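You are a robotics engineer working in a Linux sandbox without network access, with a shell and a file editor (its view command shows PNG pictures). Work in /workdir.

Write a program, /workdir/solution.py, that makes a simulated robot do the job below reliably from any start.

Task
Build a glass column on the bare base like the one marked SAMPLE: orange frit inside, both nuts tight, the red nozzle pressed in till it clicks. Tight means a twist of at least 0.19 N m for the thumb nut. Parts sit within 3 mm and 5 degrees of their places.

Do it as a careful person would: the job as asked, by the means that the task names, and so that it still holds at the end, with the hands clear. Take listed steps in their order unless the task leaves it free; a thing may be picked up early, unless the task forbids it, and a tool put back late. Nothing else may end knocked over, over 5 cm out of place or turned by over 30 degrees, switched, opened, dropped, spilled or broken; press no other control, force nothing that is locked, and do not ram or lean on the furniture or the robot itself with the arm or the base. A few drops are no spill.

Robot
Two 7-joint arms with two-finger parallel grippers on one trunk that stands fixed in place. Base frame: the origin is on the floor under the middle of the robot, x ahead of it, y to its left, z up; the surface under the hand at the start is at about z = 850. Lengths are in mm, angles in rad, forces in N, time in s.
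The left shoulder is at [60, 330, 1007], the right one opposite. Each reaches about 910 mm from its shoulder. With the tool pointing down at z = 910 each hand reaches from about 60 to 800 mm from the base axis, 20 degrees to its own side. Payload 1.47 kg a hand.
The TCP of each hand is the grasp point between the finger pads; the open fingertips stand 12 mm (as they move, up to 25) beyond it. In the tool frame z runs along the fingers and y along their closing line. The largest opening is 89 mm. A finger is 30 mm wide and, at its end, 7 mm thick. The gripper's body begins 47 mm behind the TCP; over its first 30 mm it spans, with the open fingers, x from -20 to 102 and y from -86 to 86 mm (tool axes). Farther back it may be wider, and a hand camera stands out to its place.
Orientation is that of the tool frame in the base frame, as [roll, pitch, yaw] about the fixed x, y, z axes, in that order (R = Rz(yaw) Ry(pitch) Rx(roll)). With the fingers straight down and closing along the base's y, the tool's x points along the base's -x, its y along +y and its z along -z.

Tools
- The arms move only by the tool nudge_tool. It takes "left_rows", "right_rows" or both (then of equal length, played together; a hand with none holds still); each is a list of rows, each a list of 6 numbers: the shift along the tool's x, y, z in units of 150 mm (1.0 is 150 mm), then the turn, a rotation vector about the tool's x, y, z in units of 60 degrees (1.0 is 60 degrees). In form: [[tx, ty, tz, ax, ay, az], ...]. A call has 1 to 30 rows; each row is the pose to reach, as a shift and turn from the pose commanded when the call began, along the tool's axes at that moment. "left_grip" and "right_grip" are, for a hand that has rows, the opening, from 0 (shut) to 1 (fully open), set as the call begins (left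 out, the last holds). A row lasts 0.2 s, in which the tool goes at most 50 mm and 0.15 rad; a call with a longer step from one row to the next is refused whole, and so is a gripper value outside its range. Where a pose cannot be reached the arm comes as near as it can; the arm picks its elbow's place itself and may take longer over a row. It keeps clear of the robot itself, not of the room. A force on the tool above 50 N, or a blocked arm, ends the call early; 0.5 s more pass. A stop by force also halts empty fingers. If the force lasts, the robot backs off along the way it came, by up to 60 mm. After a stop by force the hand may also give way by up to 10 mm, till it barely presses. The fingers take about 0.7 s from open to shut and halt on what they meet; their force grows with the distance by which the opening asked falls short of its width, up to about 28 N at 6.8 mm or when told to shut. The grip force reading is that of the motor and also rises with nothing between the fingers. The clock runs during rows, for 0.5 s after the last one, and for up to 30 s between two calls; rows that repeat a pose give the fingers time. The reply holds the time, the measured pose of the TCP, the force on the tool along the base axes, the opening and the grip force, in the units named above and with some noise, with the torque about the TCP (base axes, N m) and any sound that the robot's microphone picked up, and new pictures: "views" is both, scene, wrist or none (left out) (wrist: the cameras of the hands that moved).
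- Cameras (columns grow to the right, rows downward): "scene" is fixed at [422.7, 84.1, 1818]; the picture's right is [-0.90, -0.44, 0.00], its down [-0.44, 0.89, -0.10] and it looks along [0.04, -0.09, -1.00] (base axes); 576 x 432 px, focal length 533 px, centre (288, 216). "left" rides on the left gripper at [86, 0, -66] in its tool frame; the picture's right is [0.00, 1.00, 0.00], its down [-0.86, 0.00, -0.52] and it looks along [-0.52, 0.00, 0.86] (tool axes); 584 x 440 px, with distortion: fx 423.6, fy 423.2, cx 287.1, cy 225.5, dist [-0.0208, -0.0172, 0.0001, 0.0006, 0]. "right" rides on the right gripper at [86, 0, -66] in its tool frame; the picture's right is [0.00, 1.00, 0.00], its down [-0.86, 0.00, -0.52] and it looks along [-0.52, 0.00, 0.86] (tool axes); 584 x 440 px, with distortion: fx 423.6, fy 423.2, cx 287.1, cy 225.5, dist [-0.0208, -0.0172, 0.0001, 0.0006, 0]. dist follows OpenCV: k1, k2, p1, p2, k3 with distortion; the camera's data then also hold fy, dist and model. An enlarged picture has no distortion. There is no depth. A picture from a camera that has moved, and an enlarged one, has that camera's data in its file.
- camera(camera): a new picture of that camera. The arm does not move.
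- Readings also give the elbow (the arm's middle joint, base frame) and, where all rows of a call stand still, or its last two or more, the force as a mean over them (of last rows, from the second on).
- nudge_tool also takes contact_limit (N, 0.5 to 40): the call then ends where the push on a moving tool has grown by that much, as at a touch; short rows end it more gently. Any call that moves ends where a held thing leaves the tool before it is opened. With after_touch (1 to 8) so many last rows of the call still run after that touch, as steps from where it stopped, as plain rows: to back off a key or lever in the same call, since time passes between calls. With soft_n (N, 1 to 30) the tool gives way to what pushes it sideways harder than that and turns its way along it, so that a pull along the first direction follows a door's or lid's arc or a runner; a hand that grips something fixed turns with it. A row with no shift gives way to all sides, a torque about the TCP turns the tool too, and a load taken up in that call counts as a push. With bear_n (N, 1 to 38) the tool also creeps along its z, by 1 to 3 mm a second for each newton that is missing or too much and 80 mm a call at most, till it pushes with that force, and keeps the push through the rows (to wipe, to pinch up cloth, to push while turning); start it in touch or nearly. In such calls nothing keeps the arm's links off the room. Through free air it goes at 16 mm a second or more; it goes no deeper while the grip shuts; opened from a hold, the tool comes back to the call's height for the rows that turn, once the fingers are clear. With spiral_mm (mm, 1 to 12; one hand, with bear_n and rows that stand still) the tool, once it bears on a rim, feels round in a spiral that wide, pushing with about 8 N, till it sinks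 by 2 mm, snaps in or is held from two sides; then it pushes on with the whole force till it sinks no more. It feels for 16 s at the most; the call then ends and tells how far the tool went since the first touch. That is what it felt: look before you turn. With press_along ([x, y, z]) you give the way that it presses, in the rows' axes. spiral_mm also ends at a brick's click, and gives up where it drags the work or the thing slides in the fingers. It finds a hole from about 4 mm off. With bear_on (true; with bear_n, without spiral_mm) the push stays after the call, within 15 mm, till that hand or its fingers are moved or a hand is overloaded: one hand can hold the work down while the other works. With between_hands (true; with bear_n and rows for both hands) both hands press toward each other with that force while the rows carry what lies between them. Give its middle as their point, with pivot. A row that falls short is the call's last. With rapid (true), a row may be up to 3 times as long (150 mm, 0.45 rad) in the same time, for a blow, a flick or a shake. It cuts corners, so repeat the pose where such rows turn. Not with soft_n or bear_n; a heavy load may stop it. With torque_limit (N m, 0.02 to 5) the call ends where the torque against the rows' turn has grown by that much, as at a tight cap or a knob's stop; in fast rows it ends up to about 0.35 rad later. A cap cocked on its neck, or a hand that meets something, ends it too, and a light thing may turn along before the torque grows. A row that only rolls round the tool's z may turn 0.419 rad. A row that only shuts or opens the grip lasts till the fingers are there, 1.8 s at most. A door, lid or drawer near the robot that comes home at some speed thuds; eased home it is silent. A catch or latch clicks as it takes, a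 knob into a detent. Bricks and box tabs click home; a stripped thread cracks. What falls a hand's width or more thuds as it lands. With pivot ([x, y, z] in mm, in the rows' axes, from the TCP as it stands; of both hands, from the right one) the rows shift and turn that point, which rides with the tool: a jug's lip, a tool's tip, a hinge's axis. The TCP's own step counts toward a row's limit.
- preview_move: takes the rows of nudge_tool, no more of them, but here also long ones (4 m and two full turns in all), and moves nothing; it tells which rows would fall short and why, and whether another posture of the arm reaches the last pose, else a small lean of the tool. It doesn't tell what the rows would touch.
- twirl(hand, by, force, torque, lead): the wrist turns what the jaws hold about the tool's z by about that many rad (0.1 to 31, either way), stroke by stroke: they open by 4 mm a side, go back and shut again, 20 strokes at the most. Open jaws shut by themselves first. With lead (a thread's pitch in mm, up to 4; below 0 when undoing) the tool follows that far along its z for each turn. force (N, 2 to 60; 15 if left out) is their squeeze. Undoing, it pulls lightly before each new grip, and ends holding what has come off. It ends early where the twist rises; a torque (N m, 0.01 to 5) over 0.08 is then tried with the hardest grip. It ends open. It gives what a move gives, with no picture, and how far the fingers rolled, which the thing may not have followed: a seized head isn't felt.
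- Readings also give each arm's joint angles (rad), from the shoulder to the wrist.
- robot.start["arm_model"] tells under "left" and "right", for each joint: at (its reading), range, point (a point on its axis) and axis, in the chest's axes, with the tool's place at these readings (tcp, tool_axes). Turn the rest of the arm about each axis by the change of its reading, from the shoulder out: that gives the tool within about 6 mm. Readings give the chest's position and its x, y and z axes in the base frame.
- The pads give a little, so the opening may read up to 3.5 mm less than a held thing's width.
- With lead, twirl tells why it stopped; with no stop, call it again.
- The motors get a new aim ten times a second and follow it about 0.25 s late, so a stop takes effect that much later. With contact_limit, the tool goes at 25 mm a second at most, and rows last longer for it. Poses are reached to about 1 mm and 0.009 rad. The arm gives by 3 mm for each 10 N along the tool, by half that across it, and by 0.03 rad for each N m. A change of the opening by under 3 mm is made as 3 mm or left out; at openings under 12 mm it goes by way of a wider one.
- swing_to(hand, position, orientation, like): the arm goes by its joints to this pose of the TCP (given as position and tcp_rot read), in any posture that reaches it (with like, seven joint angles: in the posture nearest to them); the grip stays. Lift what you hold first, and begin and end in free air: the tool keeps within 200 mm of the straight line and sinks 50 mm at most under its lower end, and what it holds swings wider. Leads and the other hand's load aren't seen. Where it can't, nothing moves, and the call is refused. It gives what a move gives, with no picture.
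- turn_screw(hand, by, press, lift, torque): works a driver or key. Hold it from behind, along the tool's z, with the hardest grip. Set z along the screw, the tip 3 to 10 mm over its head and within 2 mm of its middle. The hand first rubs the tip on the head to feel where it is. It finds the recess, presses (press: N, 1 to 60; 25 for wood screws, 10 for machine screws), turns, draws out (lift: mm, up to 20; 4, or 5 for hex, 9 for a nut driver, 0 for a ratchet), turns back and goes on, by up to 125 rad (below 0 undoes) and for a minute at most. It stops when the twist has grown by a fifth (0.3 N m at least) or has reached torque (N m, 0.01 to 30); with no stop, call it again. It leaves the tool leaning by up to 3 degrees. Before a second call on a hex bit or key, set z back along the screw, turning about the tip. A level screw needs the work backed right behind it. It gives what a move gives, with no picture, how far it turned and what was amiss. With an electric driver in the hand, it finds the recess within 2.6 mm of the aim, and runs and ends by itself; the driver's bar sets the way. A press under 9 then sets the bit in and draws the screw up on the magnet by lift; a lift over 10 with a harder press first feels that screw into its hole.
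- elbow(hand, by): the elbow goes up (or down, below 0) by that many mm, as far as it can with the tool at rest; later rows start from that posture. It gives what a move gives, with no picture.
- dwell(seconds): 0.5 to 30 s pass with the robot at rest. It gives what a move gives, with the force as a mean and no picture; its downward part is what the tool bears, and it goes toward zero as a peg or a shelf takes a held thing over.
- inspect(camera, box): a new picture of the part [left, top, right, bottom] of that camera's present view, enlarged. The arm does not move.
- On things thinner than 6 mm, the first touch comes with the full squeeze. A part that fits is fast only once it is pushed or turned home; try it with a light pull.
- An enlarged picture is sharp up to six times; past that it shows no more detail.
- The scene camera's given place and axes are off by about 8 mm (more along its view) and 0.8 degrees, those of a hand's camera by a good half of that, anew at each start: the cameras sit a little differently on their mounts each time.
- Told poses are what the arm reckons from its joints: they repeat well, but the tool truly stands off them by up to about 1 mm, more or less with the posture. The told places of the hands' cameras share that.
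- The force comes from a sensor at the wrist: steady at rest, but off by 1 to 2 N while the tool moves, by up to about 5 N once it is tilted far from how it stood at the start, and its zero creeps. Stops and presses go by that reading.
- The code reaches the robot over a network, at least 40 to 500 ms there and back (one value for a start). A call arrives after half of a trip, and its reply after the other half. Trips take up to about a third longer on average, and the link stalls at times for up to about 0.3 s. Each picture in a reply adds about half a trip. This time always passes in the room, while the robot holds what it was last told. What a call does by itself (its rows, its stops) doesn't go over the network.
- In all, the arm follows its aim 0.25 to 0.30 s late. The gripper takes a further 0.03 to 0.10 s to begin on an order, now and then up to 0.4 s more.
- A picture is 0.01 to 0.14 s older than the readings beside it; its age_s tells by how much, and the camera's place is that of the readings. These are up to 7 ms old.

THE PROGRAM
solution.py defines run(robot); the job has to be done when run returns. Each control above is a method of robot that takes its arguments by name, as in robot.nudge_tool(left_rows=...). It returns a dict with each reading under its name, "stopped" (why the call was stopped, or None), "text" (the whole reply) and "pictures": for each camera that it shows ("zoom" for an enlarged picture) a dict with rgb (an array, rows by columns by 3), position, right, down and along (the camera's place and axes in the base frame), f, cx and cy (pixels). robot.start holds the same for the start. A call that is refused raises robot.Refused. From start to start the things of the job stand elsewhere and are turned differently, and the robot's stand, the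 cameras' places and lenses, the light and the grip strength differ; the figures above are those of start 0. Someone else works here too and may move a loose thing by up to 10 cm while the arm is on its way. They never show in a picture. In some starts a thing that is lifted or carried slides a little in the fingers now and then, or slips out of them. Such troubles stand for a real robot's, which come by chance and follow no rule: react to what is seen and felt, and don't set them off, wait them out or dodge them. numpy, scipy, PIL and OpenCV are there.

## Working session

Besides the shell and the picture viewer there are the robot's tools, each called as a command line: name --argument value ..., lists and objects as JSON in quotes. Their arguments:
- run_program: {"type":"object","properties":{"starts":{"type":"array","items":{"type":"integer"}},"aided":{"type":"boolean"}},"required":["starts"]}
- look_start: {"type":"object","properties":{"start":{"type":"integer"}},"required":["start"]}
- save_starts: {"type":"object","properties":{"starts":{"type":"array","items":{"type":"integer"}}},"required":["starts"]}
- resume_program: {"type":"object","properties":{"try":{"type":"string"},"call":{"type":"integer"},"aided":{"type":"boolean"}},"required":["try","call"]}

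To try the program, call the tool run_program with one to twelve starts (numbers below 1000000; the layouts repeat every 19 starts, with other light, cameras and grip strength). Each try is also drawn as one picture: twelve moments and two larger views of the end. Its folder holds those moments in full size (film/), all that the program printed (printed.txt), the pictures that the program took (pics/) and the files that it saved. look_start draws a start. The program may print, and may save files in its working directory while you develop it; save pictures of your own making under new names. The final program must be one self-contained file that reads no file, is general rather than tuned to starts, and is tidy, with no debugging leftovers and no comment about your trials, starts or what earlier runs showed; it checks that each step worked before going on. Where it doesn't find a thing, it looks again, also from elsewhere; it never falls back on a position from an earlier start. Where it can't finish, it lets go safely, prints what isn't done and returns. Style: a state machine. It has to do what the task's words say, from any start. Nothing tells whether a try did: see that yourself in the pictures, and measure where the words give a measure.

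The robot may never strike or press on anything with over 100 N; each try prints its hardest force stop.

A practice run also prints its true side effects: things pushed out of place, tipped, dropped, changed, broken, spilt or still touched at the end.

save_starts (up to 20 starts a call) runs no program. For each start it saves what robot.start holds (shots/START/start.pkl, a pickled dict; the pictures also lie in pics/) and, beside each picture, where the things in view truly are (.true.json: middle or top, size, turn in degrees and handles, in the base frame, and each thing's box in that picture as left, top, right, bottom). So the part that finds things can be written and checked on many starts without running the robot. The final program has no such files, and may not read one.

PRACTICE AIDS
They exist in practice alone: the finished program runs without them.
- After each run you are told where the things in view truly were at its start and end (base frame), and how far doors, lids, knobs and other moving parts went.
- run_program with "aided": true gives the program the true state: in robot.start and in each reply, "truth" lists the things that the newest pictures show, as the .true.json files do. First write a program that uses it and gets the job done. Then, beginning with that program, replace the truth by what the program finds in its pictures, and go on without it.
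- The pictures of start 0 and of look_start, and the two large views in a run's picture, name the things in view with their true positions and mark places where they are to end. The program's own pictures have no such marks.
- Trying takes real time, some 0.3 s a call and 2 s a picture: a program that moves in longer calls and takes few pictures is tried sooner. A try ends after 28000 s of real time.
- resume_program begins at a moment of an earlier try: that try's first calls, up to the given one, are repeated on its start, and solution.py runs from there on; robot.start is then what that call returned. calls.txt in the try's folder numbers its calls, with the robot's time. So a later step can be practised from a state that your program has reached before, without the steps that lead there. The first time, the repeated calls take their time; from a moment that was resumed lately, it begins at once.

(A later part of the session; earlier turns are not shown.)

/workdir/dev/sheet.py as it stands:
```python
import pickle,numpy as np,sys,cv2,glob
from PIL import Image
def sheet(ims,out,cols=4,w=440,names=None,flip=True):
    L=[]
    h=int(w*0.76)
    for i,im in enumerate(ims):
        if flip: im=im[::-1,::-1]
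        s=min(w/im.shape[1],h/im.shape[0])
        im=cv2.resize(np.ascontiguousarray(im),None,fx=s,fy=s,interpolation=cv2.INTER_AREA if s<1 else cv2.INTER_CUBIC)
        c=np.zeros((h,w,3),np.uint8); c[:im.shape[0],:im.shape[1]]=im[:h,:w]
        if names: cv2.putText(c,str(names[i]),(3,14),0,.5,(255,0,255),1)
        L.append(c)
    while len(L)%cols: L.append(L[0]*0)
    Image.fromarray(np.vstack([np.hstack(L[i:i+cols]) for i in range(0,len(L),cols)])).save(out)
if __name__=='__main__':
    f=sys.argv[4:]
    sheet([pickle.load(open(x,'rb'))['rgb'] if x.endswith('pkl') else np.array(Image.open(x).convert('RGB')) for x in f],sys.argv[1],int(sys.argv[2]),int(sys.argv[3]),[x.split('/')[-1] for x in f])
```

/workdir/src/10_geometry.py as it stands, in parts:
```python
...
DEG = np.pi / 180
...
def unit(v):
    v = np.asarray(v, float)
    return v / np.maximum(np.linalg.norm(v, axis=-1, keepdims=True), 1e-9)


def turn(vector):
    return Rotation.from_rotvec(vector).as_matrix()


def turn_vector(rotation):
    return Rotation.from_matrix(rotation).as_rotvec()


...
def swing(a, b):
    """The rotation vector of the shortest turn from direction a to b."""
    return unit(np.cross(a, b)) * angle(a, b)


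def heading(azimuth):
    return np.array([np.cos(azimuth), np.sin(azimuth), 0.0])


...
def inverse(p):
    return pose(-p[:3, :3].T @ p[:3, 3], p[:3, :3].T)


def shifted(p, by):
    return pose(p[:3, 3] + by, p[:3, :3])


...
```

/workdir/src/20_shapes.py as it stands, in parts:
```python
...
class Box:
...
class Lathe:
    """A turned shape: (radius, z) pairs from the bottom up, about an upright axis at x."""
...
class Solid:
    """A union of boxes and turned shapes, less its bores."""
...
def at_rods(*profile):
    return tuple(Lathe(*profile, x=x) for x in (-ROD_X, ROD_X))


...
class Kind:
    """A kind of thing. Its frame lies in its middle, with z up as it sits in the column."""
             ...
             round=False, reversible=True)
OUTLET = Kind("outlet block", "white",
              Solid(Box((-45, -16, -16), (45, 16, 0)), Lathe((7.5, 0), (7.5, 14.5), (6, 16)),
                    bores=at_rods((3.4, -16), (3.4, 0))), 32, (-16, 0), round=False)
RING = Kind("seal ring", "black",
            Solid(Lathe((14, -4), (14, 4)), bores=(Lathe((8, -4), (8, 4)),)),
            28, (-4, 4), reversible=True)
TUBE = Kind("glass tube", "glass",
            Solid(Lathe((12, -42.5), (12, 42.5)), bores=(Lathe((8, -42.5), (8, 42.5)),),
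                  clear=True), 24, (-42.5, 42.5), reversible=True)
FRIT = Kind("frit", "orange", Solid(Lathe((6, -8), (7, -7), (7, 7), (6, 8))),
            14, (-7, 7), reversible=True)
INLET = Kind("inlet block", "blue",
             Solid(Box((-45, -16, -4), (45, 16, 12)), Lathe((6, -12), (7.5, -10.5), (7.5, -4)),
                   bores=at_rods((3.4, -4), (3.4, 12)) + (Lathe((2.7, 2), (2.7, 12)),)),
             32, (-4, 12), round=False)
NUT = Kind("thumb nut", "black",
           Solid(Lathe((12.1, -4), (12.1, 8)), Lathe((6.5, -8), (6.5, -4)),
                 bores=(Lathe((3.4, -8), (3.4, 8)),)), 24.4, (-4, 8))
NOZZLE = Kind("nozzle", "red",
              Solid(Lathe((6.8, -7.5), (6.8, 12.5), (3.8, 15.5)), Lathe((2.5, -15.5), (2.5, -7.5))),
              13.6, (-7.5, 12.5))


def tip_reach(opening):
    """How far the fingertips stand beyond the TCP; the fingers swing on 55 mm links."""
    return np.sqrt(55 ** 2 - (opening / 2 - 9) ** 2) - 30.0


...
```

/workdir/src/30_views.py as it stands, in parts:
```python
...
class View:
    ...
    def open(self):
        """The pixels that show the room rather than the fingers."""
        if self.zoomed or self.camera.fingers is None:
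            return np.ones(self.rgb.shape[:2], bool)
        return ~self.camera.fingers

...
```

```bash
cd /workdir && cat src/40_calib.py dev/common.py dev/survey_prog.py dev/det0.py
```

```text
# ---------------------------------------------------------------------------
# Calibration of the cameras.
# ---------------------------------------------------------------------------

MOUNT = pose((86, 0, -66), turn(-0.5433 * Y) @ turn(np.pi / 2 * Z))     # camera in the tool frame


def finger_outline(opening):
    """The straight edges of the open fingers that a hand camera sees against the bench."""
    half, tip = opening / 2, tip_reach(opening)
    ends = [((-15, half, tip - 13), (-15, half, tip - 6)),
            ((-10, half, tip - 1), (10, half, tip - 1)),
            ((16, half + 7, tip - 13), (16, half + 7, tip - 5))]
    lines = np.vstack([segment(np.multiply(a, mirror), np.multiply(b, mirror), 0.5)
                       for a, b in ends for mirror in ((1, 1, 1), (1, -1, 1))])
    return lines[:, :3], lines[:, 3:]


def calibrate_on_fingers(views, opening):
    """Seat a hand camera by its own fingers, which are what stays dark in all its pictures."""
    camera = views[0].camera
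    brightest = np.sort([view.rgb.mean(-1) for view in views], axis=0)[-2:].mean(0)
    dark, light = np.percentile(brightest, [4, 40])
    cutout = np.clip(2 * (brightest - dark) / (light - dark) - 0.5, 0, 1)
    camera.fingers = ndimage.binary_dilation(ndimage.binary_opening(cutout < 0.5, iterations=6),
                                             iterations=10)
    view = View({"rgb": np.dstack([255 * cutout] * 3), "f": 1, "cx": 0, "cy": 0,
                 **dict(zip(("right", "down", "along", "position"), MOUNT[:3].T))}, camera)
    view.lens = views[0].lens
    camera.correction, tool = np.eye(4), np.eye(4)
    for span in (16, 16, 12, 8, 6, 4, 2, 1, 0.5):
        match = match_edges(view, *finger_outline(opening), tool, span)
        for _ in range(3):
            tool = improve(tool, [match], span, np.eye(4), leeway(10, 10, 0.004, 0.004))
    camera.correction = inverse(MOUNT) @ inverse(tool) @ MOUNT
    return match


def calibrate_colour(views):
    """The bench makes up most of what is bright in the pictures."""
    colours = np.log(np.vstack([view.rgb[::4, ::4].reshape(-1, 3) for view in views]) + 8.0)
    light = colours.mean(1, keepdims=True)
    tints = (colours - light)[light[:, 0] > np.percentile(light, 55)]
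    tint = np.median(tints[tints[:, 2] < np.percentile(tints[:, 2], 70)], axis=0)
    views[0].camera.bench_tint = np.median(tints[abs(tints - tint).max(1) < 0.04], axis=0)


def match_middle(thing, view, span):
    pixels, whole = colour_patch(thing.kind, thing.middle, view)
    centre = pixels.mean(0) if len(pixels) else np.zeros(2)
    return Match(view, np.zeros((2, 3)), view.planes(centre, np.eye(2)),
                 np.full(2, 0.1 * (len(pixels) > 0 and whole.all())))


def match_shape(thing, view, span):
    return match_edges(view, *visible_edges(thing.kind.solid, thing.pose, view), thing.pose, span)


def calibrate_on_things(things, views, finger_matches, matcher, spans):
    """Refine the hand cameras' seats and the things' poses together."""
    cameras = [match.view.camera for match in finger_matches]
    count = 6 * (len(cameras) + len(things))
    for span in spans:
        pairs = [(match, None) for match in finger_matches]
        pairs += [(matcher(thing, view, span), index) for index, thing in enumerate(things)
                  for view in views_of(thing.middle, 0.8 * thing.kind.solid.radius, views, 99)]
        for _ in range(2):
            normal = np.kron(np.eye(count // 6), leeway(5, 5, 0.1, 0.1))
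            pull = np.zeros(count)
            for match, index in pairs:
                place = np.eye(4) if index is None else things[index].pose
                miss, weights, by_thing, slope = match.terms(place, span)
                columns = 6 * cameras.index(match.view.camera) + np.arange(6)
                if index is not None:
                    columns = np.r_[columns, 6 * (len(cameras) + index) + np.arange(6)]
                    slope = np.c_[slope, by_thing]
                normal[np.ix_(columns, columns)] += slope.T * weights @ slope
                pull[columns] += slope.T @ (weights * miss)
            steps = -np.linalg.solve(normal, pull).reshape(-1, 6)
            for camera, step in zip(cameras, steps):
                camera.correction = camera.correction @ pose(step[:3], turn(step[3:]))
            for thing, step in zip(things, steps[len(cameras):]):
                thing.pose = nudged(thing.pose, step)
import glob,pickle,sys,time
sys.path.insert(0,'/workdir/dev')
for _f in sorted(glob.glob('/workdir/src/*.py')): exec(compile(open(_f).read(),_f,'exec'))
from sheet import sheet
from PIL import Image
np.set_printoptions(precision=2,suppress=True,linewidth=170)
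NAMES={'column base':BASE,'outlet block':OUTLET,'seal ring':RING,'column tube':TUBE,'frit':FRIT,'inlet block':INLET,'thumb nut':NUT,'inlet nozzle':NOZZLE,'column parts board':BOARD}
def load_survey(f):
    S=pickle.load(open(f,'rb')); cams={h:Camera() for h in('left','right','scene')}
    V=[]; truth={}
    for s in S:
        v=View(s,cams[s['side']]); v.side=s['side']; v.reading=s.get('reading'); V.append(v)
        for t in s['truth'] or []:
            if t['name'] in NAMES:
                c=np.array(t['centre'],float)
                if t['name']=='column base': c[2]=856
                truth[t['name'],tuple(c)]=dict(t,centre=c,kind=NAMES[t['name']])
    return cams,V,list(truth.values())
def overlay(v,items,mm=None,size=400):
    c=items[0][1][:3,3]; mm=mm or items[0][0].radius*1.25
    r=mm/v.pixel_mm(c); uv=v.project(c); k=size/2/r
    M=np.array([[k,0,size/2-k*uv[0]],[0,k,size*.38-k*uv[1]]])
    im=cv2.warpAffine(v.rgb,M,(size,int(size*.76)),flags=cv2.INTER_CUBIC)
    for so,T in items:
        for p in v.project(apply(T,visible_edges(so,T,v)[0]))@M[:,:2].T+M[:,2]:
            cv2.circle(im,tuple(int(round(x*16)) for x in p),10,(0,255,0),-1,cv2.LINE_AA,4)
    return im
def calibrated(f):
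    cams,V,truth=load_survey(f); V=V[:-1]; fm=[]
    for h in ('left','right'):
        vs=[v for v in V if v.side==h]; fm.append(calibrate_on_fingers(vs,np.mean([v.reading[h+'_grip_width'] for v in vs]))); calibrate_colour(vs)
    grid=Grid((240,-560),(900,480),2.5)
    th=[Thing(k,pose(s)) for k,n in((FRIT,1),(NOZZLE,1),(NUT,3),(INLET,1)) for s in colour_spots(k,V,grid,850,n)]
    calibrate_on_things(th,V,fm,match_middle,(8,5,3,2))
    th=[recognise(k,s,V) for k in (BASE,BOARD,INLET,FRIT,NOZZLE,NUT,RING,OUTLET) for s in colour_spots(k,V,grid,850,3 if k.colour=='black' else 1)]
    th=[t for t in th if t and t.score>.45]
    calibrate_on_things(th,V,fm,match_shape,(2,1,.7,.5))
    return cams,V,truth,grid,fm,th
import itertools

import cv2
import numpy as np
from scipy import ndimage
from scipy.spatial.transform import Rotation

X, Y, Z = np.eye(3)
DEG = np.pi / 180


# ---------------------------------------------------------------------------
# Geometry. A pose is a 4 x 4 matrix; lengths are in mm.
# ---------------------------------------------------------------------------

def unit(v):
    v = np.asarray(v, float)
    return v / np.maximum(np.linalg.norm(v, axis=-1, keepdims=True), 1e-9)


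def turn(vector):
    return Rotation.from_rotvec(vector).as_matrix()


def turn_vector(rotation):
    return Rotation.from_matrix(rotation).as_rotvec()


def angle(a, b):
    return float(np.arctan2(np.linalg.norm(np.cross(a, b)), np.dot(a, b)))


def swing(a, b):
    """The rotation vector of the shortest turn from direction a to b."""
    return unit(np.cross(a, b)) * angle(a, b)


def heading(azimuth):
    return np.array([np.cos(azimuth), np.sin(azimuth), 0.0])


def azimuth_of(v):
    return float(np.arctan2(v[1], v[0]))


def pose(position=(0, 0, 0), rotation=np.eye(3)):
    result = np.eye(4)
    result[:3, :3] = rotation
    result[:3, 3] = position
    return result


def inverse(p):
    return pose(-p[:3, :3].T @ p[:3, 3], p[:3, :3].T)


def shifted(p, by):
    return pose(p[:3, 3] + by, p[:3, :3])


def apply(p, points):
    return np.asarray(points) @ p[:3, :3].T + p[:3, 3]


def lattice(*axes):
    return np.stack(np.meshgrid(*axes, indexing="ij"), -1).astype(float)
import pickle
class Arm:
    def __init__(s,robot,side,st):
        s.robot=robot; s.side=side; s.st=st
        s.shoulder=np.array([60,330 if side=='left' else -330,1007.])
        p=robot.start['pictures'][side]
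        s.mount=inverse(s.pose)@pose(p['position'],np.c_[p['right'],p['down'],p['along']])
    @property
    def pose(s):
        r=s.st[0]; return pose(r[s.side+'_position'],Rotation.from_euler('xyz',r[s.side+'_tcp_rot']).as_matrix())
    def outward(s,p,z):
        d=p-247*z-s.shoulder; return unit(d-(d@z)*z)
    def roll(s,T):
        u=s.outward(T[:3,3],T[:3,2]); return np.arctan2(np.cross(u,T[:3,0])@T[:3,2],u@T[:3,0])
    def stretch(s,T):
        p,z=T[:3,3],T[:3,2]; return np.linalg.norm(p-247*z-76*s.outward(p,z)-s.shoulder)
    def line(s,A,B):
        ra,rb=s.roll(A),s.roll(B); w=swing(A[:3,2],B[:3,2])
        n=int(max(np.linalg.norm(B[:3,3]-A[:3,3])/40,1))
        while True:
            L=[A]
            for t in np.arange(1,n+1)/n:
                p=A[:3,3]*(1-t)+B[:3,3]*t; z=turn(w*t)@A[:3,2]
                x=turn(z*(ra*(1-t)+rb*t))@s.outward(p,z); L.append(pose(p,np.c_[x,np.cross(z,x),z]))
            if all(np.linalg.norm(turn_vector(a[:3,:3].T@b[:3,:3]))<.145 and np.linalg.norm(a[:3,3]-b[:3,3])<48 for a,b in zip(L,L[1:])): return L[1:]
            n+=1
    def go(s,T,**kw):
        L=s.line(s.pose,T)
        for i in range(0,len(L),30):
            I=inverse(s.pose)
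            rows=[[*map(float,(I@p)[:3,3]/150),*map(float,turn_vector((I@p)[:3,:3])/(60*DEG))] for p in L[i:i+30]]
            s.st[0]=s.robot.nudge_tool(**{s.side+'_rows':rows},**kw)
    def look(s,target,dist,az,el):
        al=heading(az)*np.cos(el)-Z*np.sin(el); right=heading(az+np.pi/2)
        return pose(np.array(target)-dist*al,np.c_[right,np.cross(al,right),al])@inverse(s.mount)

SURVEY=[(170,80,0,58),(160,260,55,60),(150,240,110,68),(280,240,180,86),(280,30,205,88),(130,110,240,74),(170,120,290,58)]
def edge(p):
    im=cv2.GaussianBlur(p['rgb'],(0,0),1.5).astype(float)+1
    G=lattice(np.arange(150,900,5),np.arange(-500,500,5),[850]).reshape(-1,3)
    d=G-p['position']; uv=np.c_[d@p['right'],d@p['down']]/(d@p['along'])[:,None]*p['f']+[p['cx'],p['cy']]
    ok=(uv>=0).all(1)&(uv<[im.shape[1]-1,im.shape[0]-1]).all(1); G=G[ok]; c=np.log(im[uv[ok,1].astype(int),uv[ok,0].astype(int)])
    ref=np.median(c[(G[:,0]>500)&(abs(G[:,1])<300)],0); d=c-ref; l=d.mean(1)
    m=(abs(l)<.3)&(np.linalg.norm(d-l[:,None],axis=1)<.05)
    return np.percentile(G[m,0],2)-10
def run(robot):
    st=[robot.start]; out=[]
    arms={h:Arm(robot,h,st) for h in('left','right')}
    park=lambda g: pose([200,g*480,1150],turn(Z*g*100*DEG)@np.diag([-1.,1,-1]))
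    arms['left'].go(park(1)); arms['right'].go(park(-1))
    r=robot.camera(camera='scene'); sc=dict(r['pictures']['scene'],side='scene',truth=r.get('truth')); x0=edge(sc); print(x0)
    for h,g in(('right',-1),('left',1)):
        a=arms[h]
        for x,y,az,el in SURVEY:
            T=a.look([x0+x,g*y,850],410 if el>80 else 430,g*az*DEG,el*DEG)
            while a.stretch(T)>625: T=shifted(T,-5*unit((T[:3,3]-a.shoulder)*[1,1,0]))
            a.go(T); e=np.linalg.norm(a.pose[:3,3]-T[:3,3])
            if e>4 or st[0]['stopped']: print(h,x,y,'short',e,a.stretch(T),st[0]['stopped'])
            r=robot.camera(camera=h)
            out.append(dict(r['pictures'][h],side=h,reading={k:v for k,v in st[0].items() if k not in('pictures','truth','text')},truth=r.get('truth'),taken=r['taken']))
        a.go(park(g))
    pickle.dump(out+[sc],open('survey.pkl','wb'))
exec(open('dev/common.py').read())
ims=[]
for f in sorted(glob.glob('runs/008_*/survey.pkl'))[int(sys.argv[1])::2]:
    t0=time.time(); cams,V,truth,grid,fm,th=calibrated(f); print(f[9:16],len(th)); E=[]
    for k in NAMES.values():
        out=[]; fa=[0]
        for s in colour_spots(k,V,grid,850):
            t=recognise(k,s,V)
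            tr=min([x for x in truth if x['kind'] is k],key=lambda x:np.linalg.norm(x['centre']-s))
            real=np.linalg.norm((tr['centre']-(t.middle if t else s))[:2])<15
            if real: 
                out.append(f"[{t.score:.2f} e{np.linalg.norm(t.middle-tr['centre']):.1f} t{angle(t.axis,Z)/DEG:.0f}/{tr['tilt']}]" if t else '[NONE]')
                if t: E.append(t.middle-tr['centre'])
                if k is OUTLET and t:
                    for v in views_of(s,40,V)[:2]:
                        r=v.rgb; ims.append(overlay(v,[(k.solid,t.pose)])); v.rgb=np.clip(128+v.shades*[400,0,900],0,255).astype(np.uint8); ims.append(overlay(v,[(k.solid,t.pose)])); v.rgb=r
            elif t: fa.append(t.score)
        print(' ',k.name.split()[0],*out,'%.2f'%max(fa),end=';')
    print(round(time.time()-t0),np.median(E,0))
sheet(ims,f'v/a{sys.argv[1]}.png',4,400)
```

```bash
cd /workdir && cat dev/sheet.py tab.py && python3 tab.py | head -150 | cut -c1-260 | head -60; cat shots/7/pics/*scene.true.json | head -80
```

```text
import pickle,numpy as np,sys,cv2,glob
from PIL import Image
def sheet(ims,out,cols=4,w=440,names=None,flip=True):
    L=[]
    h=int(w*0.76)
    for i,im in enumerate(ims):
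        if flip: im=im[::-1,::-1]
        s=min(w/im.shape[1],h/im.shape[0])
        im=cv2.resize(np.ascontiguousarray(im),None,fx=s,fy=s,interpolation=cv2.INTER_AREA if s<1 else cv2.INTER_CUBIC)
        c=np.zeros((h,w,3),np.uint8); c[:im.shape[0],:im.shape[1]]=im[:h,:w]
        if names: cv2.putText(c,str(names[i]),(3,14),0,.5,(255,0,255),1)
        L.append(c)
    while len(L)%cols: L.append(L[0]*0)
    Image.fromarray(np.vstack([np.hstack(L[i:i+cols]) for i in range(0,len(L),cols)])).save(out)
if __name__=='__main__':
    f=sys.argv[4:]
    sheet([pickle.load(open(x,'rb'))['rgb'] if x.endswith('pkl') else np.array(Image.open(x).convert('RGB')) for x in f],sys.argv[1],int(sys.argv[2]),int(sys.argv[3]),[x.split('/')[-1] for x in f])
import json,pickle,sys
for s in range(20):
    th={}
    for c in ['scene','left','right']:
        for t in json.load(open(f'shots/{s}/pics/000_{c}.true.json'))['things']:
            th[(t['name'],tuple(t.get('centre',t.get('top',[0]))))]=t
    d=pickle.load(open(f'shots/{s}/start.pkl','rb'))
    print('==',s,d['left_position'],d['right_position'],d['pictures']['scene']['position'],d['pictures']['scene']['along'],d['pictures']['scene']['f'])
    for k in sorted(th):
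        t=th[k]
        if any(w in k[0] for w in ['column','block','ring','frit','nut','nozzle','ample']):
            print('  ',t['name'],[int(x) for x in t['centre']],[int(x) for x in t['size']],int(t['yaw']),t['tilt'],{a:b for a,b in t.items() if a not in ('name','centre','size','yaw','tilt','box','foot_top_z')} or '')
== 0 [359.8, 154.5, 1191.0] [375.5, -111.2, 1150.5] [ 422.7   84.1 1818. ] [ 0.0432 -0.0883 -0.9952] 533.1
   column base [553, -140, 927] [112, 84, 155] -179 0 
   column parts board [594, 188, 858] [160, 160, 16] -109 0 
   column tube [513, 29, 892] [24, 24, 85] -72 0 
   frit [439, 257, 858] [14, 14, 16] -7 0 
   inlet block [519, -42, 862] [90, 32, 24] 13 0 
   inlet nozzle [658, -84, 865] [14, 14, 31] 164 0 
   outlet block [494, -266, 866] [90, 32, 32] 6 0 
   seal ring [633, -16, 854] [28, 28, 8] -37 0 
   thumb nut [491, 287, 862] [25, 25, 16] 25 90 
   thumb nut [660, 175, 874] [25, 25, 16] 158 0 
== 1 [388.0, 51.4, 1072.3] [420.1, -275.7, 1097.0] [ 565.8 -350.1 1795.4] [-0.0562  0.2477 -0.9672] 574.6
   column base [624, -186, 927] [112, 84, 155] -90 0 
   column parts board [600, 115, 858] [160, 160, 16] -90 0 
   column tube [492, -227, 892] [24, 24, 85] -32 0 
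   frit [495, -99, 858] [14, 14, 16] -178 0 
   inlet block [716, 19, 862] [90, 32, 24] -92 0 
   inlet nozzle [528, -112, 865] [14, 14, 31] 175 0 
   outlet block [476, -353, 866] [90, 32, 32] -134 0 
   seal ring [704, -87, 854] [28, 28, 8] -81 0 
   thumb nut [434, -64, 858] [25, 25, 16] -133 0 
   thumb nut [585, -40, 858] [25, 25, 16] -14 0 
== 2 [528.9, 77.0, 1130.2] [408.1, -272.4, 1115.5] [ 816.9  -43.7 1803.4] [-0.226  -0.138  -0.9643] 510.0
   column base [561, -381, 927] [112, 84, 155] 137 0 
   column parts board [667, 73, 858] [160, 160, 16] -107 0 
   column tube [762, -169, 892] [24, 24, 85] 120 0 
   frit [660, -184, 858] [14, 14, 16] -39 0 
   inlet block [585, -189, 862] [90, 32, 24] -23 0 
   inlet nozzle [530, 57, 865] [14, 14, 31] 57 0 
   outlet block [695, -286, 866] [90, 32, 32] -151 0 
   sample tube [850, 250, 910] [29, 28, 113] 175 0 
   sample tube [850, 292, 910] [29, 28, 113] 175 0 
   seal ring [594, 47, 870] [28, 28, 8] -164 0 
   thumb nut [559, -75, 858] [25, 25, 16] -35 0 
   thumb nut [804, 88, 862] [25, 25, 16] 79 90 
== 3 [377.3, 103.7, 1135.0] [322.7, -222.4, 1153.3] [ 620.9  -56.5 1796.9] [-0.2827  0.092  -0.9548] 593.5
   column base [495, -111, 927] [112, 84, 155] -144 0 
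   column parts board [487, 84, 858] [160, 160, 16] -83 0 
   column tube [377, 217, 892] [24, 24, 85] 143 0 
   frit [387, -73, 858] [14, 14, 16] -52 0 
   inlet block [314, -43, 862] [90, 32, 24] 29 0 
   inlet nozzle [503, -220, 865] [14, 14, 31] 53 0 
   outlet block [391, -271, 866] [90, 32, 32] -103 0 
   sample tube [650, 300, 910] [29, 28, 113] 175 0 
   seal ring [544, -10, 854] [28, 28, 8] 58 0 
   thumb nut [346, 73, 858] [25, 25, 16] 45 0 
   thumb nut [552, 218, 858] [25, 25, 16] -156 0 
== 4 [406.8, 221.1, 1144.1] [365.1, -141.9, 1153.5] [ 341.1  -71.4 1828.1] [ 0.0712  0.0691 -0.9951] 593.5
   column base [411, 57, 927] [112, 84, 155] -92 0 
   column parts board [550, 165, 858] [160, 160, 16] -90 0 
   column tube [527, -180, 892] [24, 24, 85] -38 0 
   frit [568, 61, 858] [14, 14, 16] -54 0 
   inlet block [470, 270, 862] [90, 32, 24] -164 0 
   inlet nozzle [434, 210, 865] [14, 14, 31] -139 0 
   outlet block [626, -132, 866] [90, 32, 32] -30 0 
   sample tube [750, 350, 910] [29, 28, 113] 175 0 
   seal ring [415, -48, 854] [28, 28, 8] -75 0 
   thumb nut [603, -44, 858] [25, 25, 16] 36 0 
   thumb nut [635, 26, 858] [25, 25, 16] 28 0 
== 5 [529.1, 73.8, 1115.9] [354.7, -297.5, 1151.8] [ 558.3 -203.6 1802.2] [-0.159   0.1243 -0.9794] 515.7
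{"time_s": 0.0, "things": [{"name": "column base", "centre": [625.0, -105.0, 927.0], "size": [112.0, 84.0, 155.0], "yaw": -82.0, "tilt": 0, "foot_top_z": [850.0, 1005.0], "box": [218, 298, 282, 349]}, {"name": "outlet block", "centre": [447.0, -355.0, 866.0], "size": [90.0, 32.0, 32.0], "yaw": 76.0, "tilt": 0, "foot_top_z": [850.0, 882.0], "box": [103, 206, 154, 237]}, {"name": "seal ring", "centre": [431.0, 7.0, 854.0], "size": [28.0, 28.0, 8.0], "yaw": 15.0, "tilt": 0, "foot_top_z": [850.0, 858.0], "box": [308, 219, 323, 234]}, {"name": "column tube", "centre": [477.0, -94.0, 892.0], "size": [24.0, 24.0, 85.0], "yaw": -49.0, "tilt": 0, "foot_top_z": [850.0, 935.0], "box": [253, 228, 268, 253]}, {"name": "frit", "centre": [715.0, -112.0, 858.0], "size": [14.0, 14.0, 16.0], "yaw": -162.0, "tilt": 0, "foot_top_z": [850.0, 866.0], "box": [236, 370, 245, 379]}, {"name": "inlet block", "centre": [481.0, -182.0, 862.0], "size": [90.0, 32.0, 24.0], "yaw": -115.0, "tilt": 0, "foot_top_z": [850.0, 874.0], "box": [190, 225, 240, 262]}, {"name": "thumb nut", "centre": [702.0, 186.0, 858.0], "size": [25.0, 25.0, 16.0], "yaw": -129.0, "tilt": 0, "foot_top_z": [850.0, 866.0], "box": [401, 371, 417, 386]}, {"name": "thumb nut", "centre": [543.0, -270.0, 858.0], "size": [25.0, 25.0, 16.0], "yaw": 89.0, "tilt": 0, "foot_top_z": [850.0, 866.0], "box": [158, 266, 173, 280]}, {"name": "inlet nozzle", "centre": [495.0, 9.0, 865.0], "size": [14.0, 14.0, 31.0], "yaw": -30.0, "tilt": 0, "foot_top_z": [850.0, 881.0], "box": [312, 252, 320, 262]}, {"name": "column parts board", "centre": [600.0, 115.0, 858.0], "size": [160.0, 160.0, 16.0], "yaw": -90.0, "tilt": 0, "foot_top_z": [850.0, 866.0], "box": [324, 271, 415, 366]}]}
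```

look_start --start 7

```text
clock: 0.0
left_position: [350.6, 175.0, 1150.6]
left_tcp_rot: [-3.142, 0.003, 3.14]
left_ft_force: [0.0, 0.0, 0.0]
left_wrist_torque: [0.0, 0.0, 0.0]
left_grip_width: 88.7
left_grasp_force: 0.0
left_joint angles: [0.824, -0.475, -0.23, 1.948, -0.106, 1.655, -2.534]
left_elbow: [9.1, 403.1, 1291.1]
right_position: [337.0, -197.9, 1129.4]
right_tcp_rot: [-3.14, 0.0, -3.14]
right_ft_force: [0.0, 0.0, 0.0]
right_wrist_torque: [0.0, 0.0, 0.0]
right_grip_width: 88.7
right_grasp_force: 0.0
right_joint angles: [1.108, -0.628, -0.424, 2.068, -0.248, 1.656, -2.409]
right_elbow: [20.1, -459.0, 1271.9]
chest position: [-0.0, 0.1, 1007.1]
chest axes: [[1.0, -0.0002, 0.0], [0.0002, 1.0, 0.0], [0.0, 0.0, 1.0]]
pictures: runs/010_start7/pics/000_scene.png, runs/010_start7/pics/000_right.png, runs/010_start7/pics/000_left.png
```

View /workdir/runs/010_start7/pics/000_scene.png

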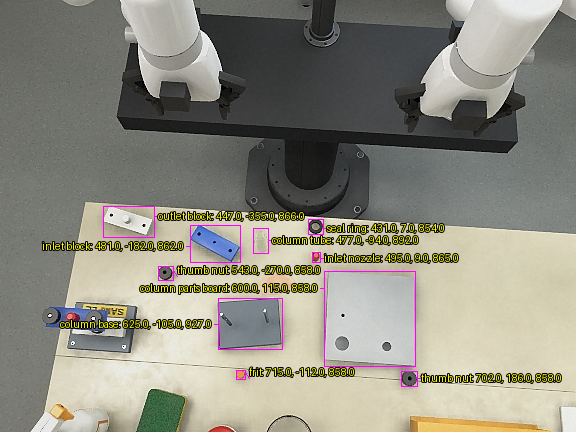

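```bash
cd /workdir && python3 tab.py | grep -v "sample tube" | awk '/^==/{printf "\n%s: ",$2; next} {gsub(/column |inlet nozzle/,"&"); print}' | python3 -c "
import sys,re
t=sys.stdin.read()
t=re.sub(r'\] \[[^\]]*\]',']',t)
for a,b in [('column base','B'),('column parts board','bd'),('column tube','T'),('frit','F'),('inlet block','I'),('inlet nozzle','Z'),('outlet block','O'),('seal ring','R'),('thumb nut','N')]: t=t.replace(a,b)
t=re.sub(r'\n   ',' ',t).replace(', ',',').replace(' [','[')
print(re.sub(r'\n+','\n',t))"
```

```text
0:    B[553,-140,927] -179 0  bd[594,188,858] -109 0  T[513,29,892] -72 0  F[439,257,858] -7 0  I[519,-42,862] 13 0  Z[658,-84,865] 164 0  O[494,-266,866] 6 0  R[633,-16,854] -37 0  N[491,287,862] 25 90  N[660,175,874] 158 0 
1:    B[624,-186,927] -90 0  bd[600,115,858] -90 0  T[492,-227,892] -32 0  F[495,-99,858] -178 0  I[716,19,862] -92 0  Z[528,-112,865] 175 0  O[476,-353,866] -134 0  R[704,-87,854] -81 0  N[434,-64,858] -133 0  N[585,-40,858] -14 0 
2:    B[561,-381,927] 137 0  bd[667,73,858] -107 0  T[762,-169,892] 120 0  F[660,-184,858] -39 0  I[585,-189,862] -23 0  Z[530,57,865] 57 0  O[695,-286,866] -151 0  R[594,47,870] -164 0  N[559,-75,858] -35 0  N[804,88,862] 79 90 
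3:    B[495,-111,927] -144 0  bd[487,84,858] -83 0  T[377,217,892] 143 0  F[387,-73,858] -52 0  I[314,-43,862] 29 0  Z[503,-220,865] 53 0  O[391,-271,866] -103 0  R[544,-10,854] 58 0  N[346,73,858] 45 0  N[552,218,858] -156 0 
4:    B[411,57,927] -92 0  bd[550,165,858] -90 0  T[527,-180,892] -38 0  F[568,61,858] -54 0  I[470,270,862] -164 0  Z[434,210,865] -139 0  O[626,-132,866] -30 0  R[415,-48,854] -75 0  N[603,-44,858] 36 0  N[635,26,858] 28 0 
5:    B[588,-197,927] -170 0  bd[550,65,858] -90 0  T[408,146,892] -4 0  F[466,-22,858] -8 0  I[670,64,862] 57 0  Z[415,-170,865] -68 0  O[467,-386,866] 165 0  R[638,-43,854] -95 0  N[428,-259,858] -168 0  N[555,113,874] -172 0 
6:    B[496,-94,927] 17 0  bd[600,115,858] -90 0  T[609,-167,892] -161 0  F[486,109,858] -12 0  I[635,-22,862] 87 0  Z[481,162,865] 84 0  O[682,-248,866] 108 0  R[719,-54,854] 111 0  N[694,1,858] -132 0  N[708,217,858] 103 0 
7:    B[625,-105,927] -82 0  bd[600,115,858] -90 0  T[477,-94,892] -49 0  F[715,-112,858] -162 0  I[481,-182,862] -115 0  Z[495,9,865] -30 0  O[447,-355,866] 76 0  R[431,7,854] 15 0  N[543,-270,858] 89 0  N[702,186,858] -129 0 
8:    B[422,-222,927] 97 0  bd[463,38,858] -75 0  T[547,-92,892] 145 0  F[536,106,858] 38 0  I[503,81,870] -75 0  Z[400,-135,865] -28 0  O[508,-265,866] -88 0  R[395,129,854] -13 180  N[314,-73,858] -81 0  N[558,-221,858] 65 0 
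9:    B[457,-212,927] -76 0  bd[500,115,858] -90 0  T[567,-139,892] -138 0  F[595,16,858] 52 0  I[381,140,862] 98 0  Z[536,2,865] 172 0  O[404,-343,866] -124 0  R[605,219,854] -99 0  N[323,-194,858] -139 0  N[461,-47,858] 85 0 
10:    B[506,-75,927] 42 0  bd[500,115,858] -90 0  T[393,-28,892] -95 0  F[405,54,858] 103 0  I[517,218,863] -175 39  Z[608,86,865] 60 0  O[448,-387,866] 51 0  R[467,140,870] 47 0  N[381,-82,858] 145 0  N[465,-223,858] 80 0 
11:    B[358,-142,927] 80 0  bd[450,165,858] -90 0  T[514,-86,892] -101 0  F[320,257,858] 36 0  I[548,174,866] -5 15  Z[350,-8,865] 47 0  O[378,-326,866] -128 0  R[309,-36,854] 100 0  N[395,-16,858] -148 0  N[527,38,858] -121 0 
12:    B[437,-176,927] -72 0  bd[532,120,858] -103 0  T[351,-205,892] -85 0  F[594,-19,858] 29 0  I[379,146,862] -127 0  Z[641,79,857] -103 90  O[432,-310,866] 21 0  R[495,-30,854] 93 0  N[349,-18,858] -179 0  N[385,63,858] -19 0 
13:    B[604,-224,927] -60 0  bd[600,115,858] -90 0  T[586,-8,892] -30 0  F[620,211,857] -16 90  I[645,-79,862] 86 0  Z[712,-51,865] 87 0  O[499,-72,866] -53 0  R[475,79,854] 35 0  N[438,-181,858] 136 0  N[502,132,858] -5 0 
14:    B[516,-198,927] -21 0  bd[630,46,858] -77 0  T[456,130,892] 1 0  F[598,-30,874] -166 0  I[680,-129,862] 75 0  Z[664,-217,865] 71 0  O[640,-309,866] -59 0  R[605,46,870] 164 0  N[442,7,858] 110 0  N[718,78,858] 21 0 
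15:    B[610,-126,927] -92 0  bd[544,172,858] -91 0  T[529,-2,892] 139 0  F[588,46,858] 87 0  I[494,320,862] -100 0  Z[502,-143,865] 74 0  O[468,-289,866] 113 0  R[607,198,870] -21 0  N[527,-67,858] -105 0  N[712,-45,858] -69 0 
16:    B[440,-151,927] -89 0  bd[578,126,858] -95 0  T[432,146,892] -112 0  F[509,119,874] 60 0  I[599,-169,862] 32 0  Z[489,-33,865] 8 0  O[520,-287,866] 53 0  R[497,186,863] -105 62  N[442,52,858] -112 0  N[598,-78,858] 127 0 
17:    B[567,-111,927] 109 0  bd[658,152,858] -84 0  T[532,204,892] -122 0  F[466,199,858] 142 0  I[717,64,865] 164 20  Z[552,35,865] -138 0  O[552,-250,866] 173 0  R[698,-34,854] 17 0  N[618,205,874] -35 0  N[637,16,858] -95 0 
18:    B[393,-440,927] 169 0  bd[474,24,858] -95 0  T[348,-177,892] 5 0  F[600,-77,858] 177 0  I[595,-167,862] 110 0  Z[524,-185,865] -82 0  O[496,-285,866] 162 0  R[452,-212,854] -93 0  N[336,-225,858] -93 0  N[383,31,861] 52 43 
19:    B[553,-140,927] -179 0  bd[594,188,858] -109 0  T[513,29,892] -72 0  F[439,257,858] -7 0  I[519,-42,862] 13 0  Z[658,-84,865] 164 0  O[494,-267,866] 6 0  R[633,-16,854] -37 0  N[491,287,862] 25 90  N[660,175,874] 158 0 
```

```bash
cd /workdir && python3 - <<'E'
import re
s=open('src/20_shapes.py').read()
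a=s.index('OUTLET = Kind'); b=s.index('def tip_reach')
s=s[:a]+'''OUTLET = Kind("outlet block", "white",
              Solid(Box((-45, -16, -16), (45, 16, 0)), Lathe((7.5, 0), (7.5, 14.5), (6, 16)),
                    bores=at_rods((3.3, -16), (3.3, 0))), 32, (-16, 0), round=False)
RING = Kind("seal ring", "black",
            Solid(Lathe((13.9, -3.7), (13.9, 3.7)), bores=(Lathe((8, -3.7), (8, 3.7)),)),
            28, (-4, 4), reversible=True)
TUBE = Kind("glass tube", "glass",
            Solid(Lathe((12, -42.5), (12, 42.5)), bores=(Lathe((7.9, -42.5), (7.9, 42.5)),),
                  clear=True), 24, (-42.5, 42.5), reversible=True)
FRIT = Kind("frit", "orange", Solid(Lathe((6, -8), (7.2, -6.8), (7.2, 6.8), (6, 8))),
            14.4, (-7, 7), reversible=True)
INLET = Kind("inlet block", "blue",
             Solid(Box((-45, -16, -4), (45, 16, 12)), Lathe((6, -12), (7.5, -10.5), (7.5, -4)),
                   bores=at_rods((3.3, -4), (3.3, 12)) + (Lathe((2.8, 2), (2.8, 12)),)),
             32, (-4, 12), round=False)
NUT = Kind("thumb nut", "black",
           Solid(Lathe((12.3, -3.4), (12.3, 7.9)), Lathe((6.7, -8), (6.7, -3.4)),
                 bores=(Lathe((3.5, -8), (3.5, 7.9)),)), 25, (-3.4, 8))
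NOZZLE = Kind("nozzle", "red",
              Solid(Lathe((7, -7.5), (7, 12.5), (4.2, 15.5)),
                    Lathe((2.55, -15.3), (2.55, -7.5))), 14, (-7.5, 12.5))


'''+s[b:]
open('src/20_shapes.py','w').write(s)
E
cat > dev/exp_lib.py <<'E'
import pickle
np.set_printoptions(precision=2,suppress=True,linewidth=170)
class Arm:
    def __init__(s,robot,side,st):
        s.robot=robot; s.side=side; s.st=st; s.g=1 if side=='left' else -1
        s.shoulder=np.array([60,330*s.g,1007.]); s.aim=s.pose
    @property
    def pose(s):
        r=s.st[0]; return pose(r[s.side+'_position'],Rotation.from_euler('xyz',r[s.side+'_tcp_rot']).as_matrix())
    def outward(s,p,z):
        d=p-247*z-s.shoulder; return unit(d-(d@z)*z)
    def roll(s,T):
        u=s.outward(T[:3,3],T[:3,2]); return np.arctan2(np.cross(u,T[:3,0])@T[:3,2],u@T[:3,0])
    def stretch(s,T):
        p,z=T[:3,3],T[:3,2]; return np.linalg.norm(p-247*z-76*s.outward(p,z)-s.shoulder)
    def line(s,A,B,step=40):
        ra,rb=s.roll(A),s.roll(B); w=swing(A[:3,2],B[:3,2])
        n=int(max(np.linalg.norm(B[:3,3]-A[:3,3])/step,1))
        while True:
            L=[A]
            for t in np.arange(1,n+1)/n:
                p=A[:3,3]*(1-t)+B[:3,3]*t; z=turn(w*t)@A[:3,2]
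                x=turn(z*(ra*(1-t)+rb*t))@s.outward(p,z); L.append(pose(p,np.c_[x,np.cross(z,x),z]))
            if all(np.linalg.norm(turn_vector(a[:3,:3].T@b[:3,:3]))<.145 and np.linalg.norm(a[:3,3]-b[:3,3])<48 for a,b in zip(L,L[1:])): return L[1:]
            n+=1
    def rows(s,L,grip=None,**kw):
        I=inverse(s.aim)
        rows=[[*map(float,(I@p)[:3,3]/150),*map(float,turn_vector((I@p)[:3,:3])/(60*DEG))] for p in L]
        if grip is not None: kw[s.side+'_grip']=grip/88.9
        s.st[0]=s.robot.nudge_tool(**{s.side+'_rows':rows},**kw)
        s.aim=L[-1]
        if s.st[0]['stopped'] or np.linalg.norm(s.pose[:3,3]-s.aim[:3,3])>2: s.aim=s.pose
    def go(s,T,step=40,**kw):
        L=s.line(s.aim,T,step)
        for i in range(0,len(L),30): s.rows(L[i:i+30],**kw)
    def grip(s,w): s.rows([s.aim],grip=w)
    def rise(s,z,**kw): s.go(shifted(s.aim,Z*(z-s.aim[2,3])),**kw)
    def park(s): s.go(pose([200,s.g*480,1150],turn(Z*s.g*100*DEG)@np.diag([-1.,1,-1])))
    def log(s,tag,text=False):
        r=s.st[0]; k=s.side
        print(tag,'t',r['clock'],'p',r[k+'_position'],'F',r[k+'_ft_force'],'M',r[k+'_wrist_torque'],'w',r[k+'_grip_width'],r[k+'_grasp_force'],'|',r['stopped'])
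        if text: print('   ',' / '.join(l for l in r['text'].split('\n') if not l.startswith(('left_','right_','chest','clock'))),{a:b for a,b in r.items() if not a.startswith(('left_','right_','chest','clock','text','pictures','truth','stopped'))})
def down(p,yaw,pitch=0):
    # tool x toward azimuth yaw; pitch>0: camera up
    x=heading(yaw*DEG); R=np.c_[x,np.cross(-Z,x),-Z]@turn(Y*pitch*DEG)
    return pose(p,R)
def truth(robot,cam='scene',show=True):
    r=robot.camera(camera=cam); T={}
    for t in r['truth']:
        T.setdefault(t['name'],[]).append(t)
    if show: print('  TRUTH',[(t['name'],t['centre'],t['yaw'],t['tilt']) for t in r['truth'] if show is True or any(w in t['name'] for w in show)])
    return T
E
cat > dev/exp1.py <<'E'
def run(robot):
    st=[robot.start]; L,R=(Arm(robot,h,st) for h in('left','right'))
    L.park()
    B=np.array([495,-111,0.]); by=-144
    # outlet: tips 10 below the body's top
    G=down([391,-271,856+24.5],-103+180); print('roll',R.roll(G))
    R.go(shifted(G,170*Z),grip=50); R.go(G); R.grip(0); R.log('grip outlet',1)
    R.rise(1060)
    P=down(B+Z*(1005+30.5+4),by+180); R.go(shifted(P,20*Z)); R.go(P,views='wrist'); R.log('over rods')
    R.go(shifted(P,-20*Z),step=2,contact_limit=4); R.log('down',1)
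    if st[0]['stopped']:
        R.rows([R.aim]*3,bear_n=8,spiral_mm=3); R.log('spiral',1)
    R.rise(960,step=10,contact_limit=6); R.log('down2',1)
    R.rise(930,step=5,contact_limit=6,views='wrist'); R.log('down3',1)
    R.grip(45); R.log('let go',1)
    R.rise(1080); R.log('up',1)
    truth(robot,'right')
E
cat src/10_geometry.py dev/exp_lib.py dev/exp1.py > solution.py
```

```text
(no output)
```

run_program --starts '[3]' --aided true

```text
start 3: the program crashed; ended at 27 s after 13 calls; force stops 0; side effects: none; picture: runs/011_start3/film.png
truly, at the start (base frame, mm): column base middle [495.0, -111.0, 927.0], turned -144.0 degrees; outlet block middle [391.0, -271.0, 866.0], turned -103.0 degrees; seal ring middle [544.0, -10.0, 854.0], turned 58.0 degrees; column tube middle [377.0, 217.0, 892.0], turned 143.0 degrees; frit middle [387.0, -73.0, 858.0], turned -52.0 degrees; inlet block middle [314.0, -43.0, 862.0], turned 29.0 degrees; thumb nut middle [552.0, 218.0, 858.0], turned -156.0 degrees; thumb nut middle [346.0, 73.0, 858.0], turned 45.0 degrees; inlet nozzle middle [503.0, -220.0, 865.0], turned 53.0 degrees; column parts board middle [487.0, 84.0, 858.0], turned -83.0 degrees; tube cap middle [650.0, 300.0, 964.0], turned 175.0 degrees; beaker middle [660.0, -20.0, 898.0], turned -90.0 degrees; beaker middle [680.0, 80.0, 886.0], turned -90.0 degrees; tube cap middle [650.0, 342.0, 964.0], turned 175.0 degrees; sample tube middle [650.0, 300.0, 910.0], turned 175.0 degrees; tube rack middle [650.0, 300.0, 877.0], turned -90.0 degrees
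truly, at the end (base frame, mm): column base middle [495.0, -111.0, 927.0], turned -144.0 degrees; outlet block middle [495.0, -111.0, 880.0], turned -144.0 degrees; seal ring middle [544.0, -10.0, 854.0], turned 58.0 degrees; column tube middle [377.0, 217.0, 892.0], turned 143.0 degrees; frit middle [387.0, -73.0, 858.0], turned -52.0 degrees; inlet block middle [314.0, -43.0, 862.0], turned 29.0 degrees; thumb nut middle [552.0, 218.0, 858.0], turned -156.0 degrees; thumb nut middle [346.0, 73.0, 858.0], turned 45.0 degrees; inlet nozzle middle [503.0, -220.0, 865.0], turned 53.0 degrees; dial middle [680.0, -130.0, 898.0], turned to 0.0 degrees (shut 0.0, open 355.0); beaker middle [660.0, -20.0, 898.0], turned -90.0 degrees; kitchen timer middle [680.0, -130.0, 867.0], turned -90.0 degrees; sponge middle [650.0, -240.0, 866.0]; column parts board middle [487.0, 84.0, 858.0], turned -83.0 degrees; beaker middle [680.0, 80.0, 886.0], turned -90.0 degrees; heater dial middle [820.0, -112.0, 883.0], turned to 0.0 degrees (shut 0.0, open 140.0)
truly, parts that move: dial turns from 0 (shut) to 355 (open) degrees: 0 at the start, 0 to 0 on the way, 0 at the end; balance switch turns from 0 (shut) to 24 (open) degrees: -0 at the start, -0 to -0 on the way, -0 at the end; heater dial turns from 0 (shut) to 140 (open) degrees: 0 at the start, 0 to 0 on the way, 0 at the end
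roll -1.1675083770424128
grip outlet t 10.9 p [390.8, -270.7, 881.0] F [-0.1, -0.1, -0.1] M [0.03, -0.03, -0.01] w 32.0 28.0 | None
    right joints allow a turn about the tool's z of: [4.363, -2.793] {"right joints allow a turn about the tool's z of": [4.363, -2.793]}
over rods t 15.5 p [494.9, -111.5, 1040.2] F [0.0, 0.2, -0.4] M [-0.01, -0.01, -0.01] w 32.0 28.0 | None
down t 18.5 p [494.9, -111.0, 1019.3] F [-0.1, 0.3, -0.2] M [-0.04, -0.02, 0.0] w 32.0 27.9 | None
    right joints allow a turn about the tool's z of: [3.142, -2.793] {"right joints allow a turn about the tool's z of": [3.142, -2.793]}
down2 t 21.7 p [495.1, -111.1, 960.0] F [-0.1, 0.0, -0.8] M [0.02, -0.02, 0.0] w 32.0 28.2 | None
    right joints allow a turn about the tool's z of: [3.142, -2.793] {"right joints allow a turn about the tool's z of": [3.142, -2.793]}
down3 t 23.7 p [494.9, -111.4, 929.7] F [0.0, 0.2, -0.3] M [-0.02, -0.01, 0.0] w 32.0 27.5 | None
    right joints allow a turn about the tool's z of: [3.142, -2.793] {"right joints allow a turn about the tool's z of": [3.142, -2.793]}
let go t 25.0 p [494.9, -111.4, 930.0] F [0.0, 0.2, 0.2] M [-0.01, 0.0, 0.0] w 45.2 0.0 | None
    right joints allow a turn about the tool's z of: [3.142, -2.793] {"right joints allow a turn about the tool's z of": [3.142, -2.793]}
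up t 26.8 p [494.8, -111.4, 1079.9] F [0.0, 0.1, -0.4] M [0.0, -0.02, -0.01] w 45.2 0.0 | None
    right joints allow a turn about the tool's z of: [3.142, -2.793] {"right joints allow a turn about the tool's z of": [3.142, -2.793]}
Traceback (most recent call last):
  File "solution.py", line 137, in run
    truth(robot,'right')
    ~~~~~^^^^^^^^^^^^^^^
  File "solution.py", line 119, in truth
    if show: print('  TRUTH',[(t['name'],t['centre'],t['yaw'],t['tilt']) for t in r['truth'] if show is True or any(w in t['name'] for w in show)])
                                                     ~^^^^^^^
KeyError: 'yaw'
```

```bash
cd /workdir && python3 - <<'E'
s=open('dev/exp_lib.py').read()
s=s.replace("t['yaw'],t['tilt']","t.get('yaw'),t.get('tilt')")
s=s.replace("if not l.startswith(('left_','right_','chest','clock'))),","if not l.startswith(('left_','right_','chest','clock','right joints','left joints'))),").replace("'truth','stopped'))})","'truth','stopped','right joints','left joints'))} or '')")
open('dev/exp_lib.py','w').write(s)
E
cat > dev/exp2.py <<'E'
def run(robot):
    st=[robot.start]; L,R=(Arm(robot,h,st) for h in('left','right'))
    B=np.array([495,-111,0.]); by=-144
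    def at(c,yaw,pitch,off): return down(c,yaw,pitch)@pose(-np.array(off,float))
    P=down([0,0,0],0,40); print(P)
    off=(-10.5,0,20.5)
    G=at([544,-10,854.5],20,40,off); print('roll',R.roll(G),R.stretch(G))
    R.go(shifted(G,210*Z),grip=45); R.go(shifted(G,15*Z)); R.go(G,step=3,contact_limit=5); R.log('at ring'); R.grip(25); R.log('grip ring',1)
    R.rise(1070,views='wrist'); R.log('lift')
    P=at(B+Z*884,by+90,40,off); print('roll',R.roll(P),R.stretch(P))
    R.go(shifted(P,160*Z)); R.go(shifted(P,25*Z),step=10,contact_limit=6,views='wrist'); R.log('over spigot')
    R.go(shifted(P,-2*Z),step=2,contact_limit=4,views='wrist'); R.log('down',1)
    R.grip(33); R.log('let go',1)
    R.rise(1080,step=10,contact_limit=6); R.log('up',1)
    truth(robot,'right',['ring','outlet','base'])
    # tube
    G=down([377,217,935+4],60); print('roll',R.roll(G),R.stretch(G))
    R.go(shifted(G,150*Z),grip=50); R.go(G); R.grip(20); R.log('grip tube',1)
    R.rise(1120)
    P=down(B+Z*(888+85+4),by+180); R.go(shifted(P,140*Z)); R.go(shifted(P,20*Z),views='wrist'); R.log('over spigot')
    R.go(shifted(P,-4*Z),step=2,contact_limit=4); R.log('down',1)
    R.rows([R.aim]*5,bear_n=15); R.log('bear',1)
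    R.grip(40); R.rise(1080); truth(robot,'right',['ring','column tube','base'])
    # frit
    G=down([387,-73,858+24.5],0)
    R.go(shifted(G,200*Z),grip=35); R.go(G); R.grip(11); R.log('grip frit',1); R.rise(1070)
    P=down(B+Z*(973+3+24.5),by+180); R.go(shifted(P,70*Z)); R.go(shifted(P,12*Z),views='wrist'); R.go(P,step=2,contact_limit=3); R.log('frit in',1)
    R.grip(30); R.log('let go',1); R.rise(1080); truth(robot,'right',['ring','column tube','frit'])
E
cat src/10_geometry.py dev/exp_lib.py dev/exp2.py > solution.py; cat runs/011_start3/calls.txt | cut -c1-150
```

```text
1 4.5 s nudge_tool
2 7.9 s nudge_tool
3 9.5 s nudge_tool
4 10.9 s nudge_tool
5 12.5 s nudge_tool
6 14.5 s nudge_tool
7 15.5 s nudge_tool
8 18.5 s nudge_tool
9 21.7 s nudge_tool
10 23.7 s nudge_tool
11 25.0 s nudge_tool
12 26.8 s nudge_tool
13 27.0 s camera
```

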